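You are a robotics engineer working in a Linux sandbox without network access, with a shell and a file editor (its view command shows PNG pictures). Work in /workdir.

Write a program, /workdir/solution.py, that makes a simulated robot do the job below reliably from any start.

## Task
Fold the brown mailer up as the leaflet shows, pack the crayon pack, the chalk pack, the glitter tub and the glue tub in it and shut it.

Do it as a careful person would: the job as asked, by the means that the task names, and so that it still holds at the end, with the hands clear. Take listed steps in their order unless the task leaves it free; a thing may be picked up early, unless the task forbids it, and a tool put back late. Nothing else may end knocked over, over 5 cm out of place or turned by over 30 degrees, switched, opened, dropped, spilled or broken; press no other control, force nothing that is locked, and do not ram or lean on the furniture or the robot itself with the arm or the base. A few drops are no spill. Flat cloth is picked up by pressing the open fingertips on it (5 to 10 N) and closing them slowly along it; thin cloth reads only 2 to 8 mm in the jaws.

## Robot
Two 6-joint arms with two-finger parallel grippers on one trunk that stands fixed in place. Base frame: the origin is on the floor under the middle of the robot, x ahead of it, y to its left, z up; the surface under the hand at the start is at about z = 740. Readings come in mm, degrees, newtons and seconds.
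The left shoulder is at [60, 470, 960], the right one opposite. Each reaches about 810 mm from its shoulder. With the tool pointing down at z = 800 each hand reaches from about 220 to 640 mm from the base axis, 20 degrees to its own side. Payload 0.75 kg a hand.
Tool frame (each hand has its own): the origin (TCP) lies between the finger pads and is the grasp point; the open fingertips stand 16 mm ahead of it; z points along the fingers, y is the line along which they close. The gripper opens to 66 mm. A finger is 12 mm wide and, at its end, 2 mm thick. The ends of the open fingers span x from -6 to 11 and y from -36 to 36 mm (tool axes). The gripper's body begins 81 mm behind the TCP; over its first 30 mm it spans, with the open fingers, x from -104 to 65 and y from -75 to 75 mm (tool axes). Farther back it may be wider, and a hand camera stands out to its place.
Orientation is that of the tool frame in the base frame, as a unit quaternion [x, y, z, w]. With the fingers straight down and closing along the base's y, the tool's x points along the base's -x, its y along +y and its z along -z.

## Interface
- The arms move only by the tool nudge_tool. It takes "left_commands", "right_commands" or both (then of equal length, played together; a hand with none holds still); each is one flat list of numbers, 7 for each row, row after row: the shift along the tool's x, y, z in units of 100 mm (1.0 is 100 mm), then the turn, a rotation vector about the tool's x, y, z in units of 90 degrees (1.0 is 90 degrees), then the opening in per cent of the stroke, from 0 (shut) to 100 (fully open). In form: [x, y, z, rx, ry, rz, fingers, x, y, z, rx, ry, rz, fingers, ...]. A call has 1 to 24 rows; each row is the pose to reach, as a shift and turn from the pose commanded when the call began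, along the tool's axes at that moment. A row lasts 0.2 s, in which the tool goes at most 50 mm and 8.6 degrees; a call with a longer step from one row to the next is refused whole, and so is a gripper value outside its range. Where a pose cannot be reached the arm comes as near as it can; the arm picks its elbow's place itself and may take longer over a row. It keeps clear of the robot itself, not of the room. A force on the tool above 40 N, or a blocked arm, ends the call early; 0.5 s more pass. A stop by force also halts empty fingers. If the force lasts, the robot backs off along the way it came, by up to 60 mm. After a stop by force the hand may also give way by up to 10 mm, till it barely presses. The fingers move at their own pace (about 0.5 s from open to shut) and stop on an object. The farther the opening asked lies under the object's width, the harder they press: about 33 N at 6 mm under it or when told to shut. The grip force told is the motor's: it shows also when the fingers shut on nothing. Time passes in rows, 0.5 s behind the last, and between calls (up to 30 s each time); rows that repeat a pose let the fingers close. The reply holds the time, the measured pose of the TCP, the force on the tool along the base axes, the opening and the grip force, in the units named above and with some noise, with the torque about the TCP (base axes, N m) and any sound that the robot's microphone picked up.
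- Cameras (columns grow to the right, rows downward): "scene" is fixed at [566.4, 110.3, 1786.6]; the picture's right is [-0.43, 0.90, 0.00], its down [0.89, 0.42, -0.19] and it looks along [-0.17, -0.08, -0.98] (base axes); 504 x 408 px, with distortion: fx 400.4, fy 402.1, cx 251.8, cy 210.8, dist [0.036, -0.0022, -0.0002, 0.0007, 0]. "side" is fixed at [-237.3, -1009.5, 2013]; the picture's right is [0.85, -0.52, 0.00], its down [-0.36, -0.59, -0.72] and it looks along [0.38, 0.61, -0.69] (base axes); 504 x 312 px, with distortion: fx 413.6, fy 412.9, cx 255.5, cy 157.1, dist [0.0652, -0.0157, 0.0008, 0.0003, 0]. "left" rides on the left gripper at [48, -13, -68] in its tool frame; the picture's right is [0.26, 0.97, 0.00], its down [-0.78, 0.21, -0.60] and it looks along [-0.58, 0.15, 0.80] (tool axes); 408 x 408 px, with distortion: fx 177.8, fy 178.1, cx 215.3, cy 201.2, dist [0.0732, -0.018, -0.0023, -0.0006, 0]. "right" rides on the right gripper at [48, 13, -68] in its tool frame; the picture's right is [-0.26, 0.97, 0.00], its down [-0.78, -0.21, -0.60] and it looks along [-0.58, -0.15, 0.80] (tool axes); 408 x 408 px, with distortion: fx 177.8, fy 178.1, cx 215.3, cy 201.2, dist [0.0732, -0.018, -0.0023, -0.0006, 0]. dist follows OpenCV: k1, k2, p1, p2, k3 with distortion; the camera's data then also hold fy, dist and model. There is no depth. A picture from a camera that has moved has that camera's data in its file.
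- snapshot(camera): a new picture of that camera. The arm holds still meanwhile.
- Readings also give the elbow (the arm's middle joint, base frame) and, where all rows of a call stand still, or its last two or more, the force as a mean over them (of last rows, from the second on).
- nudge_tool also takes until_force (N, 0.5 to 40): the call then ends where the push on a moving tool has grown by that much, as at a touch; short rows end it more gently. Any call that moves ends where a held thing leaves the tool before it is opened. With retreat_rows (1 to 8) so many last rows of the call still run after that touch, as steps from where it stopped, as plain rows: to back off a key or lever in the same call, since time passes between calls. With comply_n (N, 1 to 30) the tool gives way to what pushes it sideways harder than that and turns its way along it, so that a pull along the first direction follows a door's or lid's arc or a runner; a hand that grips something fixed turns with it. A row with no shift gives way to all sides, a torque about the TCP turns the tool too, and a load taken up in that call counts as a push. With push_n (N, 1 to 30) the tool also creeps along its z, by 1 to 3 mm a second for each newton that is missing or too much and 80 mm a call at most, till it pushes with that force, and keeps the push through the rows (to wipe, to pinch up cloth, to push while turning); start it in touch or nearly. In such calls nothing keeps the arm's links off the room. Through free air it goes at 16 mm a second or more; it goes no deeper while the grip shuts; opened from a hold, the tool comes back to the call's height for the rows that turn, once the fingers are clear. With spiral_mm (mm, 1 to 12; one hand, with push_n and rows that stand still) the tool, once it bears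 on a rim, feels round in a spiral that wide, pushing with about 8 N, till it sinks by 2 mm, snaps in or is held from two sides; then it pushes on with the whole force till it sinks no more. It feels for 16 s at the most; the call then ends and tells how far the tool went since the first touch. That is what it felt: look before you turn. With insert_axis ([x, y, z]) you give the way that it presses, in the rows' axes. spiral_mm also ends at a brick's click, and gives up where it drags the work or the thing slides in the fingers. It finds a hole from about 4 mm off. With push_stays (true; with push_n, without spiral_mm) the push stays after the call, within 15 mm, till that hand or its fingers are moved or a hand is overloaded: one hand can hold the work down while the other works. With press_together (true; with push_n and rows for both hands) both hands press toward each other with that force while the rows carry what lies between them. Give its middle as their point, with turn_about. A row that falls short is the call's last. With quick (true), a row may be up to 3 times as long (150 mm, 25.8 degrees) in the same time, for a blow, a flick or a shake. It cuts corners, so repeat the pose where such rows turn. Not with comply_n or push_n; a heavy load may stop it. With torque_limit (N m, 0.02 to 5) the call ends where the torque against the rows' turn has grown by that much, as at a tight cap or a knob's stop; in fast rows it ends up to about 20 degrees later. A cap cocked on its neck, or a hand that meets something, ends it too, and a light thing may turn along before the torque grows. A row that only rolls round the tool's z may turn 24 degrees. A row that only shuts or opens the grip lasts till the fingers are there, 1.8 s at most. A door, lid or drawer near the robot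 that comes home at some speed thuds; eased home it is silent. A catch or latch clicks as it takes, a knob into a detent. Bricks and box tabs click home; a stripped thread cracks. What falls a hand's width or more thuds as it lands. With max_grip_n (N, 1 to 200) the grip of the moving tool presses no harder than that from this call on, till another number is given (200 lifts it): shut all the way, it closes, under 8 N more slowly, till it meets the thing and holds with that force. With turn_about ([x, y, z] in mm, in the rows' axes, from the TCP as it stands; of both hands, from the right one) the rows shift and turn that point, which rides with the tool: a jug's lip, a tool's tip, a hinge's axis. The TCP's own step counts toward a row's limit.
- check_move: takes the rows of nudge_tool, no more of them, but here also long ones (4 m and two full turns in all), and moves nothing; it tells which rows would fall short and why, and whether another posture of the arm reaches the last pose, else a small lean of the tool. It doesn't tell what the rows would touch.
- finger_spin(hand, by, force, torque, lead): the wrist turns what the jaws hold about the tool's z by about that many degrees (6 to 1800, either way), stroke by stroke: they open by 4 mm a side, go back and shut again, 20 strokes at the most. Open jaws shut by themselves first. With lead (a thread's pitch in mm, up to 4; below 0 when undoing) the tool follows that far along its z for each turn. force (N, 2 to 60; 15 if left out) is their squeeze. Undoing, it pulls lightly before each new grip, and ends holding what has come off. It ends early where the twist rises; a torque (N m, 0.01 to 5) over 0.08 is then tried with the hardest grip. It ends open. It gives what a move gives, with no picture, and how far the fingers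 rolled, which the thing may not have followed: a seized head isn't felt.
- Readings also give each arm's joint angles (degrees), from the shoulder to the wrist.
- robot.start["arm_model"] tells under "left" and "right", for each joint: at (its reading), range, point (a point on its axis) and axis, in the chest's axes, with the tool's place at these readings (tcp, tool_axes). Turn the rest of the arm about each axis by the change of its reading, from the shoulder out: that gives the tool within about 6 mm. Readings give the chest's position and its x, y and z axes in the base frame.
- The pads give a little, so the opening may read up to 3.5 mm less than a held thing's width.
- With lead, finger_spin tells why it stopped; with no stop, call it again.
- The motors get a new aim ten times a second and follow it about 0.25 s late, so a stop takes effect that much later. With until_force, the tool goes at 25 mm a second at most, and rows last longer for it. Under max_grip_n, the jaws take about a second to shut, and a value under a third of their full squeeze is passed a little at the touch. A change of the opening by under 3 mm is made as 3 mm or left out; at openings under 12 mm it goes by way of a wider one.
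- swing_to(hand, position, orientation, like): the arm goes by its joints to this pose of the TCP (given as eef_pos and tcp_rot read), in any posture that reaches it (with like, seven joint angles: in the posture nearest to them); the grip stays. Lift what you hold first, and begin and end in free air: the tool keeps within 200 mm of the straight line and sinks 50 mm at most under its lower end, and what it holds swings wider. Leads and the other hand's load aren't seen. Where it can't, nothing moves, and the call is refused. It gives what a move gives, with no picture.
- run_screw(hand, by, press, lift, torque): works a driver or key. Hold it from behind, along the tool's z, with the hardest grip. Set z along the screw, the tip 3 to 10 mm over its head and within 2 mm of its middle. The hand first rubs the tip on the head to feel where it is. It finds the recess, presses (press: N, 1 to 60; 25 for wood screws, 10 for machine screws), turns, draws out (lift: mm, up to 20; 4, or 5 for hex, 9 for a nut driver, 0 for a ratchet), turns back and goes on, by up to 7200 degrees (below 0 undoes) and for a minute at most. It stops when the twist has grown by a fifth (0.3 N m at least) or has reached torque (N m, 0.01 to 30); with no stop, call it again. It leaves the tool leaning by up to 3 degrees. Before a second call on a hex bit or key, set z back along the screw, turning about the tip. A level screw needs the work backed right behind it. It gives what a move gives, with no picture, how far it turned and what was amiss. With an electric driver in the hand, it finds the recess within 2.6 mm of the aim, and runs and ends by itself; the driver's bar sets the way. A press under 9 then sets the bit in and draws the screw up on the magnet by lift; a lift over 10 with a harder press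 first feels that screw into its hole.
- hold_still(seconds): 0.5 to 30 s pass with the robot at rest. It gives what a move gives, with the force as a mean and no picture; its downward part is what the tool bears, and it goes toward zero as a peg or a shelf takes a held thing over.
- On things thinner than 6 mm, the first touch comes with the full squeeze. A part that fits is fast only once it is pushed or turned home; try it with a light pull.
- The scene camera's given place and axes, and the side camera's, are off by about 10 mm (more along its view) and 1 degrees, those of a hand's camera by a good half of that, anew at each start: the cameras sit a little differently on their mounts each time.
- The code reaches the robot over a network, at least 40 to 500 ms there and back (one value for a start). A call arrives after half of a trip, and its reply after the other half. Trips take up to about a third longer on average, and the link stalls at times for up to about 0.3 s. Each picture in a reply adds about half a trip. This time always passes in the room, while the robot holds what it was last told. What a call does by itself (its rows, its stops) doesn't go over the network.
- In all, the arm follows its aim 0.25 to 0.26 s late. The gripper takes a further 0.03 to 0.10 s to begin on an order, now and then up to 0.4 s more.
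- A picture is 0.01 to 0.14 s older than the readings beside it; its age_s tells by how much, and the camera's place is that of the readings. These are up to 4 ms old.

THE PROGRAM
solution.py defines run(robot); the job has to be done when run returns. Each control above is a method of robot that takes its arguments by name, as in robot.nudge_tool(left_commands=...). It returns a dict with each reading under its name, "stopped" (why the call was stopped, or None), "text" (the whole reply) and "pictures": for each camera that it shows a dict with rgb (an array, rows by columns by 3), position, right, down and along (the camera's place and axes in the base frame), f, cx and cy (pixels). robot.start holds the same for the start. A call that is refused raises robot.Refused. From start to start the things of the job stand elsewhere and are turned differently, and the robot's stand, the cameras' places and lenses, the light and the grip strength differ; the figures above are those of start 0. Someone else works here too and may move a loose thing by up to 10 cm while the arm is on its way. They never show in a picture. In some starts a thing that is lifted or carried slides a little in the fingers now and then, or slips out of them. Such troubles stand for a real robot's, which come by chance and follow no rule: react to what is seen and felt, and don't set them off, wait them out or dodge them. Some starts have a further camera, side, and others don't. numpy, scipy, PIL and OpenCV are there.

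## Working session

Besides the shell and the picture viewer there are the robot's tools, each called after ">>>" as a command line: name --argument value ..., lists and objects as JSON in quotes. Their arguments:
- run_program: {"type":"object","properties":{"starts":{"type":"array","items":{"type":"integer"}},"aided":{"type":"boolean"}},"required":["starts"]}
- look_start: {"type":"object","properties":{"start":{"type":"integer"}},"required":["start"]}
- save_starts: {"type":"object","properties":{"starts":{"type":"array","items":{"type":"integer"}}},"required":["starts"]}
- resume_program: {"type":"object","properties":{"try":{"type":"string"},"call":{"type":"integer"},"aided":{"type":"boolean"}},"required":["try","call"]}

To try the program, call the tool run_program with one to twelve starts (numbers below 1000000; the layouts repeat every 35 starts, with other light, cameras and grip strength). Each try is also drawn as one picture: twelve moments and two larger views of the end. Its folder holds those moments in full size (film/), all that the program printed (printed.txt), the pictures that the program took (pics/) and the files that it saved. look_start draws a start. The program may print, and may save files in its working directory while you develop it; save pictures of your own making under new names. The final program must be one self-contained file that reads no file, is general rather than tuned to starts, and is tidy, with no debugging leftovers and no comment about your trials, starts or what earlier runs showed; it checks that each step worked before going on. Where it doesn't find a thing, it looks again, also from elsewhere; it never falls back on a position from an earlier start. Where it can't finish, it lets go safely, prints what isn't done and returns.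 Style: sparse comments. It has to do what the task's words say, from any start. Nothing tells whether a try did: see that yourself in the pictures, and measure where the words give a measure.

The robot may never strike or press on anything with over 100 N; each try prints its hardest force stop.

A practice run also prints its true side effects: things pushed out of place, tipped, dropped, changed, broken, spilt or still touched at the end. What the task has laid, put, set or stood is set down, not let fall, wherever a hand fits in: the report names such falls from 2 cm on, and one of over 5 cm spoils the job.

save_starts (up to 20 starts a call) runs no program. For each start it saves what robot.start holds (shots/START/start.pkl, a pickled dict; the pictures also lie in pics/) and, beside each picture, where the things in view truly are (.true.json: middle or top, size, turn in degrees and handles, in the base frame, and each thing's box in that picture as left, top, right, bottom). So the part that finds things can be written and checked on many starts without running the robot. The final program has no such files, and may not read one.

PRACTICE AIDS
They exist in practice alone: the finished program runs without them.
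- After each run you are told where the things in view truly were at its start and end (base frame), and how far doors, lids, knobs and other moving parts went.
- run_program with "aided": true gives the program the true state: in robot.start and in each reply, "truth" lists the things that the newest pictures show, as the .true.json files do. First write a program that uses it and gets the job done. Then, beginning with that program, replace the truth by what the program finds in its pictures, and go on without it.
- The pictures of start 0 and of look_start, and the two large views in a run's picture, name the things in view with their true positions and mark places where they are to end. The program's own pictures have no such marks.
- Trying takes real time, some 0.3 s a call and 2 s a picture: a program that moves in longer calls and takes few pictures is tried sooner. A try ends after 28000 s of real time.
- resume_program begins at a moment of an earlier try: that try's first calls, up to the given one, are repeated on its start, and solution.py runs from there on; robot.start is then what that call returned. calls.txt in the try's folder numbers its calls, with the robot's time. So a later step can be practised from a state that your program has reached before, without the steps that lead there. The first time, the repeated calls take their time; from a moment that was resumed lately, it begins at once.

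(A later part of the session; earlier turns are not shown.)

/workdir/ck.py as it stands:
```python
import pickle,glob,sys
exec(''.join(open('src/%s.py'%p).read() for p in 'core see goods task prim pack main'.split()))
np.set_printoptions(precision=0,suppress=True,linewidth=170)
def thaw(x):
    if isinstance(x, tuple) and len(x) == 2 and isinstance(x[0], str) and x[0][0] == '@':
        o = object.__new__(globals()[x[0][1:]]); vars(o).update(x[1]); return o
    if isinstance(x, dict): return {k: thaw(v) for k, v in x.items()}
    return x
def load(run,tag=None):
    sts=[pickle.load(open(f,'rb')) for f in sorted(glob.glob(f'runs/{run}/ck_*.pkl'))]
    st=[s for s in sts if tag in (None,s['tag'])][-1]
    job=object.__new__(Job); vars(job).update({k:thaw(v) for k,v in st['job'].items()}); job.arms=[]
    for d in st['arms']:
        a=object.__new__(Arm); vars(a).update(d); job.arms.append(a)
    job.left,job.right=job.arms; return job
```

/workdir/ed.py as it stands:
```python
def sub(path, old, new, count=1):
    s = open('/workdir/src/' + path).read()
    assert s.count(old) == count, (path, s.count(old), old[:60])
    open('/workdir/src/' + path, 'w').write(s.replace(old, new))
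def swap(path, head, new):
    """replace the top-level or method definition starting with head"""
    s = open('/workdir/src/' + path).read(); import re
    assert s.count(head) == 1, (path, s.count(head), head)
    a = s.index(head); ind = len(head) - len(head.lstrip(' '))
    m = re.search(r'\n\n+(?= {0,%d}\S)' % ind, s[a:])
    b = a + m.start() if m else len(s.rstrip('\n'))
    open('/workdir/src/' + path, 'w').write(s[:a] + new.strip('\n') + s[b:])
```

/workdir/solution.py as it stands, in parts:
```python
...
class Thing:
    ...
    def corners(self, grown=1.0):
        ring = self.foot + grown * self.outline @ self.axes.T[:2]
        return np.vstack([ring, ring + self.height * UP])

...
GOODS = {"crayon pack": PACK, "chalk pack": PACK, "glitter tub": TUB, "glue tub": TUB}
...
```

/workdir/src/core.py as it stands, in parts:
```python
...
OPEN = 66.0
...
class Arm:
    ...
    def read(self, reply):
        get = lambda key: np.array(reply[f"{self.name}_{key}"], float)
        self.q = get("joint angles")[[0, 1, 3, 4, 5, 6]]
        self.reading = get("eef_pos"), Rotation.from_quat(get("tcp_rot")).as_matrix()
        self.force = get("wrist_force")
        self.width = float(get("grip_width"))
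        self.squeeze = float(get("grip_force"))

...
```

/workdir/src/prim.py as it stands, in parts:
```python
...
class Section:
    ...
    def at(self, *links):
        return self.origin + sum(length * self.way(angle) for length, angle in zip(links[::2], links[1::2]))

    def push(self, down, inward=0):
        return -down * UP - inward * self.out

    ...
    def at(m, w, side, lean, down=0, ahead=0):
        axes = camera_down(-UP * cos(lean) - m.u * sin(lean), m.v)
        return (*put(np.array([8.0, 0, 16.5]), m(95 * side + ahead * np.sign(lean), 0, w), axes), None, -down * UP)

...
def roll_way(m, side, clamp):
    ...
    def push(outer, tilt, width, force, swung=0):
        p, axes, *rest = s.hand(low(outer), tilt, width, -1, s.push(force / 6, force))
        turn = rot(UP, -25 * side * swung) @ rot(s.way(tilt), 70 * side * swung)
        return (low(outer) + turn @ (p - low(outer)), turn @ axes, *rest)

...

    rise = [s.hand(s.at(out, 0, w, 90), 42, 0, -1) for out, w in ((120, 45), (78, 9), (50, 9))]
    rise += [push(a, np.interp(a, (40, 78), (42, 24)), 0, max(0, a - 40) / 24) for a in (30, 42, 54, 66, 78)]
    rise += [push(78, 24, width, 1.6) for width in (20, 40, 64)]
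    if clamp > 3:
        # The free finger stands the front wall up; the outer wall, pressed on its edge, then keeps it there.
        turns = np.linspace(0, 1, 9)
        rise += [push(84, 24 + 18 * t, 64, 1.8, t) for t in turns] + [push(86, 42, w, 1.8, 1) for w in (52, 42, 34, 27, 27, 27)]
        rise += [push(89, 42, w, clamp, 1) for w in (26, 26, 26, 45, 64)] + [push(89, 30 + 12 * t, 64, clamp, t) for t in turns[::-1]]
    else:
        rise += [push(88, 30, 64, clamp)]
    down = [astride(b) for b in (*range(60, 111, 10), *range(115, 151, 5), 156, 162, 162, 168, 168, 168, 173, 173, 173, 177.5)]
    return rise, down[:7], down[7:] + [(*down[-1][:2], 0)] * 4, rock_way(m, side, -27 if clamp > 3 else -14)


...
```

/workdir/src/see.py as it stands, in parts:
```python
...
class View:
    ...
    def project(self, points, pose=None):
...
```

>>> resume_program --try "091_start8" --call 261 --aided true

```text
start 8: the program ran to its end; ended at 587 s after 51 calls; force stops 1, the hardest at 40 N; side effects: kit box left back ear is still touched; kit box left side is still touched; picture: runs/092_start8/film.png
truly, at the start (base frame, mm): brown mailer middle [274.0, 266.0, 741.0], turned -103.0 degrees; crayon pack middle [361.0, -271.0, 753.0], turned 80.0 degrees; brown mailer inside top [278.0, 265.0, 743.0], turned -103.0 degrees; chalk pack middle [380.0, -193.0, 753.0], turned 75.0 degrees; glitter tub middle [458.0, -294.0, 756.0], turned 77.0 degrees; glue tub middle [477.0, -216.0, 756.0], turned 77.0 degrees; brown mailer right back ear middle [334.0, 121.0, 741.0], turned to 0.0 degrees (shut 90.0, open 0.0); brown mailer right lid wing middle [428.0, 111.0, 741.0], turned to 0.0 degrees (shut 90.0, open 0.0); brown mailer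 right wall top middle [235.0, 101.0, 741.0], turned to 0.0 degrees (shut 90.0, open 0.0); brown mailer right outer wall middle [243.0, 135.0, 741.0], turned to 0.0 degrees (shut 90.0, open 0.0); brown mailer right inner wall middle [227.0, 67.0, 741.0], turned to 0.0 degrees (shut 90.0, open 0.0); brown mailer back wall middle [365.0, 245.0, 741.0], turned to -0.0 degrees (shut 90.0, open 0.0); brown mailer lid middle [454.0, 224.0, 741.0], turned to -0.0 degrees (shut 90.0, open 0.0); brown mailer right front ear middle [156.0, 163.0, 741.0], turned to -0.0 degrees (shut 90.0, open 0.0); goods tray middle [411.0, -242.0, 746.0], turned 77.0 degrees; brown mailer tuck flap middle [539.0, 204.0, 741.0], turned to -0.0 degrees (shut 90.0, open 0.0)
truly, at the end (base frame, mm): brown mailer middle [372.0, 212.0, 741.0], turned 88.0 degrees; crayon pack middle [361.0, -271.0, 753.0], turned 80.0 degrees; brown mailer inside top [368.0, 212.0, 743.0], turned 88.0 degrees; chalk pack middle [380.0, -193.0, 753.0], turned 75.0 degrees; glitter tub middle [458.0, -294.0, 756.0], turned 77.0 degrees; glue tub middle [477.0, -216.0, 756.0], turned 77.0 degrees; brown mailer left back ear middle [307.0, 87.0, 772.0], turned to 8.1 degrees (shut 90.0, open 0.0); brown mailer left outer wall middle [367.0, 77.0, 741.0], turned to -0.0 degrees (shut 90.0, open 0.0); brown mailer left wall top middle [366.0, 42.0, 742.0], turned to 0.7 degrees (shut 90.0, open 0.0); brown mailer right front ear middle [423.0, 319.0, 779.0], turned to 70.8 degrees (shut 90.0, open 0.0); brown mailer left inner wall middle [365.0, 9.0, 750.0], turned to 15.8 degrees (shut 90.0, open 0.0); brown mailer right inner wall middle [377.0, 348.0, 825.0], turned to 17.7 degrees (shut 90.0, open 0.0); brown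 mailer right wall top middle [378.0, 357.0, 792.0], turned to 40.5 degrees (shut 90.0, open 0.0); brown mailer front wall middle [444.0, 209.0, 771.0], turned to 71.0 degrees (shut 90.0, open 0.0); brown mailer right outer wall middle [377.0, 336.0, 765.0], turned to 48.1 degrees (shut 90.0, open 0.0); brown mailer left front ear middle [440.0, 82.0, 770.0], turned to -1.1 degrees (shut 90.0, open 0.0)
truly, parts that move: brown mailer right back ear turns from 90 (shut) to 0 (open) degrees: 0 at the start, -1.3 to 90 on the way, 89.4 at the end; brown mailer right lid wing turns from 90 (shut) to 0 (open) degrees: 0 at the start, 0 to 0.7 on the way, 0.7 at the end; brown mailer right wall top turns from 90 (shut) to 0 (open) degrees: 0 at the start, -0.1 to 73.1 on the way, 40.5 at the end; brown mailer right outer wall turns from 90 (shut) to 0 (open) degrees: 0 at the start, -0.1 to 90.4 on the way, 48.1 at the end; brown mailer right inner wall turns from 90 (shut) to 0 (open) degrees: 0 at the start, 0 to 41.6 on the way, 17.7 at the end; brown mailer back wall turns from 90 (shut) to 0 (open) degrees: -0 at the start, -0.1 to 137.6 on the way, 85.9 at the end; brown mailer lid turns from 90 (shut) to 0 (open) degrees: -0 at the start, -0 to 19.8 on the way, 6 at the end; brown mailer right front ear turns from 90 (shut) to 0 (open) degrees: -0 at the start, -5.8 to 103.3 on the way, 70.8 at the end
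Traceback (most recent call last):
  File "solution.py", line 1976, in run
    if 'experiment' in globals(): experiment(job, tag)
                                  ~~~~~~~~~~^^^^^^^^^^
  File "solution.py", line 2013, in experiment
    raise SystemError
SystemError
```

>>> resume_program --try "091_start20" --call 243 --aided true

```text
start 20: the program ran to its end; ended at 553 s after 69 calls; force stops 0; side effects: kit box left back ear is still touched; kit box left side is still touched; picture: runs/093_start20/film.png
truly, at the start (base frame, mm): brown mailer middle [344.0, 191.0, 741.0], turned -101.0 degrees; crayon pack middle [523.0, -283.0, 753.0], turned 175.0 degrees; brown mailer inside top [348.0, 191.0, 743.0], turned -101.0 degrees; chalk pack middle [444.0, -272.0, 753.0], turned 170.0 degrees; glitter tub middle [536.0, -184.0, 756.0], turned 172.0 degrees; glue tub middle [457.0, -173.0, 756.0], turned 172.0 degrees; goods tray middle [489.0, -236.0, 746.0], turned 172.0 degrees; brown mailer right outer wall middle [319.0, 59.0, 741.0], turned to 0.0 degrees (shut 90.0, open 0.0); brown mailer right wall top middle [312.0, 25.0, 741.0], turned to 0.0 degrees (shut 90.0, open 0.0); brown mailer right back ear middle [410.0, 49.0, 741.0], turned to 0.0 degrees (shut 90.0, open 0.0); brown mailer right inner wall middle [306.0, -9.0, 741.0], turned to 0.0 degrees (shut 90.0, open 0.0); brown mailer right front ear middle [230.0, 84.0, 741.0], turned to -0.0 degrees (shut 90.0, open 0.0); brown mailer back wall middle [436.0, 174.0, 741.0], turned to -0.0 degrees (shut 90.0, open 0.0); brown mailer front wall middle [253.0, 209.0, 741.0], turned to 0.0 degrees (shut 90.0, open 0.0); brown mailer right lid wing middle [505.0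, 43.0, 741.0], turned to 0.0 degrees (shut 90.0, open 0.0); brown mailer lid middle [526.0, 156.0, 741.0], turned to -0.0 degrees (shut 90.0, open 0.0)
truly, at the end (base frame, mm): brown mailer middle [380.0, 217.0, 741.0], turned 83.0 degrees; crayon pack middle [523.0, -283.0, 753.0], turned 175.0 degrees; brown mailer inside top [376.0, 217.0, 743.0], turned 83.0 degrees; chalk pack middle [444.0, -272.0, 753.0], turned 170.0 degrees; glitter tub middle [536.0, -184.0, 756.0], turned 172.0 degrees; glue tub middle [457.0, -173.0, 756.0], turned 172.0 degrees; brown mailer left back ear middle [303.0, 98.0, 772.0], turned to 1.6 degrees (shut 90.0, open 0.0); brown mailer left outer wall middle [364.0, 83.0, 741.0], turned to -0.0 degrees (shut 90.0, open 0.0); brown mailer left wall top middle [359.0, 48.0, 741.0], turned to 0.5 degrees (shut 90.0, open 0.0); brown mailer right wall top middle [392.0, 316.0, 805.0], turned to 82.6 degrees (shut 90.0, open 0.0); brown mailer left inner wall middle [356.0, 15.0, 750.0], turned to 15.9 degrees (shut 90.0, open 0.0); brown mailer right front ear middle [427.0, 312.0, 773.0], turned to 89.5 degrees (shut 90.0, open 0.0); brown mailer right inner wall middle [392.0, 313.0, 774.0], turned to 96.7 degrees (shut 90.0, open 0.0); brown mailer right lid wing middle [333.0, 339.0, 865.0], turned to 1.0 degrees (shut 90.0, open 0.0); brown mailer right outer wall middle [392.0, 320.0, 773.0], turned to 89.6 degrees (shut 90.0, open 0.0); brown mailer left front ear middle [428.0, 83.0, 772.0], turned to -1.1 degrees (shut 90.0, open 0.0)
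truly, parts that move: brown mailer right outer wall turns from 90 (shut) to 0 (open) degrees: 0 at the start, -0.1 to 90.4 on the way, 89.6 at the end; brown mailer right wall top turns from 90 (shut) to 0 (open) degrees: 0 at the start, -0.1 to 83.4 on the way, 82.6 at the end; brown mailer right back ear turns from 90 (shut) to 0 (open) degrees: 0 at the start, -1.2 to 93.5 on the way, 90 at the end; brown mailer right inner wall turns from 90 (shut) to 0 (open) degrees: 0 at the start, -0.1 to 105.2 on the way, 96.7 at the end; brown mailer right front ear turns from 90 (shut) to 0 (open) degrees: -0 at the start, -5.6 to 91.1 on the way, 89.5 at the end; brown mailer back wall turns from 90 (shut) to 0 (open) degrees: -0 at the start, -0.2 to 137.6 on the way, 85.8 at the end; brown mailer front wall turns from 90 (shut) to 0 (open) degrees: 0 at the start, 0 to 139.6 on the way, 84.4 at the end; brown mailer right lid wing turns from 90 (shut) to 0 (open) degrees: 0 at the start, 0 to 1.2 on the way, 1 at the end
Traceback (most recent call last):
  File "solution.py", line 1976, in run
    if 'experiment' in globals(): experiment(job, tag)
                                  ~~~~~~~~~~^^^^^^^^^^
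  File "solution.py", line 2013, in experiment
    raise SystemError
SystemError
```

```bash
cd /workdir; for d in $(ls -d runs/* | tail -2); do echo == $d; grep -v "^Traceback\|^  File\|^    [a-z]" $d/log.txt | cut -c1-150; done
```

```text
== runs/092_start8
resumed the right outer wall gap 0.8
265 take_front (383 209 84) d 2 6 0.5 z0.6 fw=70 row=38+4 riw=14 rfe=67+3 liw=16+4  | 1.00 1.00
272 prop (383 209 84) d 1 5 0.3 z1.9 fw=92+3 bw=64 row=-0  | 0.99 1.00
282 experiment (383 209 84) d -1 5 -0.1 z-0.8 row=11 rwt=40 lbe=5-5  | 0.99 1.00
284 up l tip [114.6 -43.3  45.8] err [-0.3 -0.4 -0.3] f [ 5.2 -9.8 -8.4] w 64.0
      [385.0, 209.0, 745.0] 83.0 row=74 rwt=42 riw=17 rfe=83 rbe=86 fw=92? bw=64?
288 swung l tip [108.6 -44.6  46.7] err [-1.3 -1.7 -0.3] f [-0.1 12.7  3.9] w 64.0
      [385.0, 209.0, 745.0] 83.0 row=86 rwt=41 riw=18 rfe=88 rbe=86? fw=71 bw=64?
292 stood l tip [107.1 -45.8  46.3] err [-1.3 -3.  -1. ] f [  1.3 -14.9  -1.8] w 27.3
      [384.0, 209.0, 745.0] 84.0 row=89 rwt=39 riw=17 rfe=90 rbe=89 fw=71? bw=64?
296 clamp l tip [104.2 -42.1  45.9] err [-2.5  0.5 -1.1] f [ 6.7 12.9  3.6] w 65.5
      [388.0, 208.0, 746.0] 82.0 row=90 rwt=39 riw=17 rfe=90 rbe=89? fw=85 bw=64?
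300 back l tip [108.6 -46.1  46.5] err [ 2.3 -3.8 -0.7] f [  8.  -13.3  -8.5] w 64.8
      [372.0, 211.0, 746.0] 88.0 row=90 rwt=28 riw=13 rfe=90 rbe=89? fw=85? bw=64?
304 d1 l tip [110.  -49.2  53.2] err [ 4.4 -6.3  5.8] f [ 8.5 -1.7  1.7] w 32.2
      [372.0, 211.0, 742.0] 88.0 row=90 rwt=58 riw=21 rfe=90 rbe=89? fw=85 bw=64?
  STOP 308 stopped in row 11 (left hand): the force on the tool passed its limit at 40 N (the readings are from after the
309 FAIL the left hand was stopped l tip [121.3 -60.5  66.4] err [0. 0. 0.] f [ 0.9 -0.8  0.5] w 44.4
      [372.0, 212.0, 741.0] 88.0 row=48 rwt=40 riw=18 rfe=71 rbe=89? fw=71 bw=64?
                                  ~~~~~~~~~~^^^^^^^^^^
SystemError

== runs/093_start20
resumed the right outer wall gap 1.1
247 take_front (379 217 83) d 7 4 0.4 z1.3 fw=70 row=38+3 riw=14 rfe=68 liw=16  | 1.00 1.00
254 prop (379 217 83) d 6 3 0.2 z1.4 fw=92 bw=64 row=-0+3 rbe=64+6  | 0.99 1.00
263 experiment (379 217 83) d 5 4 0.4 z1.3 row=11 rwt=38+3 lbe=4-4  | 0.99 0.99
265 up l tip [113.1 -42.1  44.7] err [-1.6  0.7 -1.6] f [  4.2 -10.   -8.9] w 63.7
      [379.0, 217.0, 744.0] 83.0 row=72 rwt=42 riw=18 rfe=82 rbe=86 fw=92? bw=64?
269 swung l tip [108.9 -41.7  46.2] err [-1.2  1.3 -0.8] f [ 0.7 14.2  3.7] w 64.0
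      [379.0, 217.0, 745.0] 83.0 row=80 rwt=39 riw=18 rfe=86 rbe=86? fw=92? bw=64?
273 stood l tip [105.1 -42.7  46. ] err [-3.5  0.2 -1.2] f [  0.5 -12.5  -1.1] w 27.3
      [377.0, 217.0, 742.0] 84.0 row=88 rwt=39 riw=18 rfe=90 rbe=89 fw=92? bw=64?
277 clamp l tip [100.9 -39.2  45.8] err [-5.8  3.7 -1.6] f [ 3.8 16.3  2.9] w 64.7
      [378.0, 217.0, 746.0] 83.0 row=90 rwt=38 riw=18 rfe=90 rbe=89? fw=84 bw=64?
281 back l tip [ 99.2 -39.5  45.5] err [-7.1  3.2 -1.8] f [  5.  -11.1  -7.8] w 64.5
      [379.0, 217.0, 745.0] 83.0 row=90 rwt=38 riw=17 rfe=90 rbe=90 fw=84? bw=64?
285 d1 l tip [ 99.8 -41.2  48.3] err [-4.7  1.7  0.5] f [ 4.5  0.9 -4.4] w 29.6
      [379.0, 217.0, 743.0] 83.0 row=90 rwt=80 riw=36 rfe=90 rbe=90 fw=84? bw=64?
  STOP 289 stopped in row 20 (left hand): the held thing left the tool; the commanded pose is now the measured one
292 d2 l tip [103.  -26.3  12.5] err [-2.4  0.6  1.1] f [-1.  -2.7  3.4] w 13.0
      [380.0, 217.0, 742.0] 83.0 row=90 rwt=75 riw=104 rfe=90 rbe=90 fw=84? bw=64?
296 shut l tip [101.8 -26.4  11.9] err [-1.6  0.6  0.7] f [-1.6 -4.9  5.7] w 9.1
      [380.0, 217.0, 741.0] 83.0 row=90 rwt=76 riw=105 rfe=90 rbe=90 fw=84? bw=64?
301 open l tip [101.7 -25.1  24.9] err [-3.9  1.9 -0.1] f [ -4.9 -13.7  -7.1] w 12.2
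      [380.0, 217.0, 744.0] 83.0 row=90 rwt=76 riw=104 rfe=90 rbe=90 fw=84? bw=64?
  TXT 305 heard: click, click
305 rocked l tip [101.5 -24.3  24. ] err [-2.4  2.5 -2.2] f [ 3.3 10.9  4.1] w 9.1
      [380.0, 217.0, 743.0] 83.0 row=90 rwt=83 riw=97 rfe=90 rbe=90 fw=84? bw=64?
309 free l tip [105.5 -25.9 106.4] err [-0.7  1.  -0.8] f [-0.4  0.6 -6.5] w 36.1
      [380.0, 217.0, 741.0] 83.0 row=90 rwt=83 riw=97 rfe=90 rbe=90? fw=84? bw=64?
                                  ~~~~~~~~~~^^^^^^^^^^
SystemError
```

```bash
cd /workdir && python3 - <<'E'
from ed import *
sub('prim.py','''        rise += [push(89, 42, w, clamp, 1) for w in (26, 26, 26, 45, 64)] + [push(89, 30 + 12 * t, 64, clamp, t) for t in turns[::-1]]
''','''        rise += [push(89, 42, w, clamp, 1) for w in (26, 26, *range(26, 67, 4))]
        rise += [push(89, 23 + 19 * t * t, OPEN, clamp, t) for t in turns[::-1]]
''')
E
cat > tmp/t.py <<'E'
exec(open('ck.py').read())
np.set_printoptions(precision=2)
L=pickle.load(open('runs/091_start27/log.pkl','rb'))
for e in L:
    if e['n'] in (466,488,523,526,555,563,591,598,590,554,574,581) or e['n']>594 and e['n']<600:
        v=View(e['picture'],None,e['white']); v.pose=e['pose']; out=''
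        for k in GOODS:
            if k in e['truth']:
                t=e['truth'][k]; g=GOODS[k].at(*(np.array(t['centre'][:2])+(2,3)),t['centre'][2]-GOODS[k].height/2,t['yaw'])
                m=np.zeros(v.light.shape,np.uint8); c=g.corners(.9); c=c[len(c)//2:]; cv2.fillConvexPoly(m,np.int32(v.project(c)),1); m=m>0
                if m.sum()>20:
                    w=(v.warmth-v.white[0])[m]; out+=' |%s w%s g%s l%.2f'%(k[:3],np.percentile(w,[25,75]),np.percentile(v.green[m],[25,75]),np.median(v.light[m])/v.white[1])
        b=thaw(e['box']); px=np.int32(v.project(np.array([b(u,w,3) for u in (80,70,-80) for w in (-40,0,40)]))).clip(0,400)
        print(e['n'],e['cam'][0],out,'\n     card',np.median([(v.warmth-v.white[0])[y,x] for x,y in px]).round(2),np.median([v.green[y,x] for x,y in px]).round(2),np.median([v.light[y,x]/v.white[1] for x,y in px]).round(2))
E
python3 tmp/t.py
```

```text
466 s  |cra w[0.53 1.43] g[0.13 0.48] l0.69 |cha w[-0.66  0.12] g[0.08 0.31] l0.71 |gli w[0.21 0.31] g[-0.67 -0.51] l0.87 |glu w[-0.01  0.02] g[-0.01 -0.  ] l1.19 
     card 0.48 0.03 0.36
488 s  |cra w[0.53 1.37] g[0.11 0.44] l0.50 |cha w[-0.66  0.12] g[0.08 0.3 ] l0.72 |gli w[0.21 0.31] g[-0.67 -0.51] l0.88 |glu w[-0.01  0.02] g[-0.01 -0.01] l1.18 
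     card 0.48 0.03 0.35
523 s  |cra w[0.54 1.38] g[0.12 0.44] l0.46 |cha w[-0.57  0.19] g[0.07 0.3 ] l0.57 |gli w[0.21 0.31] g[-0.68 -0.51] l0.87 |glu w[-0.02  0.02] g[-0.01 -0.01] l1.18 
     card 0.48 0.04 0.37
554 l  |cra w[0.29 1.09] g[0.01 0.35] l0.59 |cha w[-0.34  0.32] g[-0.11  0.27] l0.28 |gli w[0.32 0.35] g[-0.75 -0.69] l0.67 
     card 0.36 0.02 0.57
555 s  |cra w[0.08 1.2 ] g[-0.02  0.35] l0.47 |cha w[-0.07  0.04] g[-0.02  0.02] l0.29 |gli w[0.19 0.33] g[-0.64 -0.34] l0.49 |glu w[-0.01  0.02] g[-0.01 -0.  ] l1.19 
     card 0.44 0.01 0.26
563 s  |cra w[0.56 1.37] g[0.12 0.44] l0.47 |cha w[-0.57  0.19] g[0.08 0.31] l0.56 |gli w[0.35 0.37] g[-0.65 -0.56] l0.71 |glu w[-0.02  0.02] g[-0.01 -0.  ] l1.18 
     card 0.51 0.04 0.27
581 l  |glu w[0.02 0.03] g[-0.01 -0.01] l1.08 
     card 0.02 -0.01 0.74
590 l  |cra w[0.58 1.2 ] g[0.03 0.41] l0.59 |cha w[-0.81  0.26] g[0.02 0.41] l0.58 |gli w[0.35 0.37] g[-0.7  -0.66] l0.73 |glu w[0.   0.02] g[-0.01 -0.01] l0.77 
     card 0.45 0.02 0.43
591 s  |cra w[0.08 1.2 ] g[-0.02  0.36] l0.49 |cha w[-0.01  0.03] g[-0.02  0.03] l0.27 |gli w[0.03 0.34] g[-0.51 -0.06] l0.27 |glu w[-0.01  0.02] g[-0.03 -0.01] l0.25 
     card 0.45 0.01 0.18
598 s  |cra w[0.55 1.36] g[0.13 0.44] l0.46 |cha w[-0.58  0.2 ] g[0.08 0.31] l0.56 |gli w[0.35 0.37] g[-0.65 -0.56] l0.71 |glu w[0.06 0.07] g[-0.01 -0.01] l1.00 
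     card 0.49 0.02 0.26
```

```bash
cd /workdir; cat exp.py; cat mk.sh; wc -l src/*.py dev.py
```

```text
TRIES, LAST, ORACLE = 2, "pressing home the right wall", True
def experiment(job, tag):
    if tag != "the right outer wall": return
    prop(job); arm = job.left; clicks = job.clicks
    rise, d1, d2, rock = job.begin(arm, lambda m: roll_way(m, 1, 6))
    W = [("outer", 1), ("top", 1), ("inner", 1), ("front ear", 1), ("back ear", 1), "front", "back"]
    def look(tag):
        show(job, arm, tag, 1); job.view(); job.view(job.left); job.view(job.right); T = job.robot.truth
        note('     ', T['brown mailer']['centre'], T['brown mailer']['yaw'], *['%s=%.0f%s' % (SHORT(FULL[k]), T[FULL[k]]['now'], '' if FULL[k] in job.robot.fresh else '?') for k in W])
    try:
        for tag, part in (('up', rise[:11]), ('swung', rise[11:20]), ('stood', rise[20:26]), ('clamp', rise[26:31]), ('back', rise[31:]), ('d1', d1), ('d2', d2[:-4]), ('shut', d2[-4:])):
            job.move(arm, part, step=6, hold=2, max_grip_n=200); look(tag)
        for _ in range(3):
            if job.clicks < clicks + 2:
                job.grip(arm, max(12, arm.width + 2), rows=2); job.move(arm, rock[:2], step=6, turn=3); look('open')
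                job.move(arm, rock[2:], step=6, turn=3, hold=2); look('rocked')
        job.let_go(arm, 80, 36); look('free')
    except Failed as e: look('FAIL %s' % e)
    raise SystemError
#!/bin/bash
# mk.sh [exp.py] : dev build;  mk.sh final : tidy build
cd /workdir; P="src/core.py src/see.py src/goods.py src/task.py src/prim.py $(ls src/pack.py 2>/dev/null) src/main.py"
if [ "$1" = final ]; then cat $P > solution.py; else cat $P src/dev.py ${1:-exp.py} > solution.py; fi
python3 -c "import ast;ast.parse(open('/workdir/solution.py').read())"
  352 src/core.py
  176 src/dev.py
   66 src/goods.py
   78 src/main.py
  168 src/pack.py
  547 src/prim.py
  464 src/see.py
  144 src/task.py
 1995 total
```

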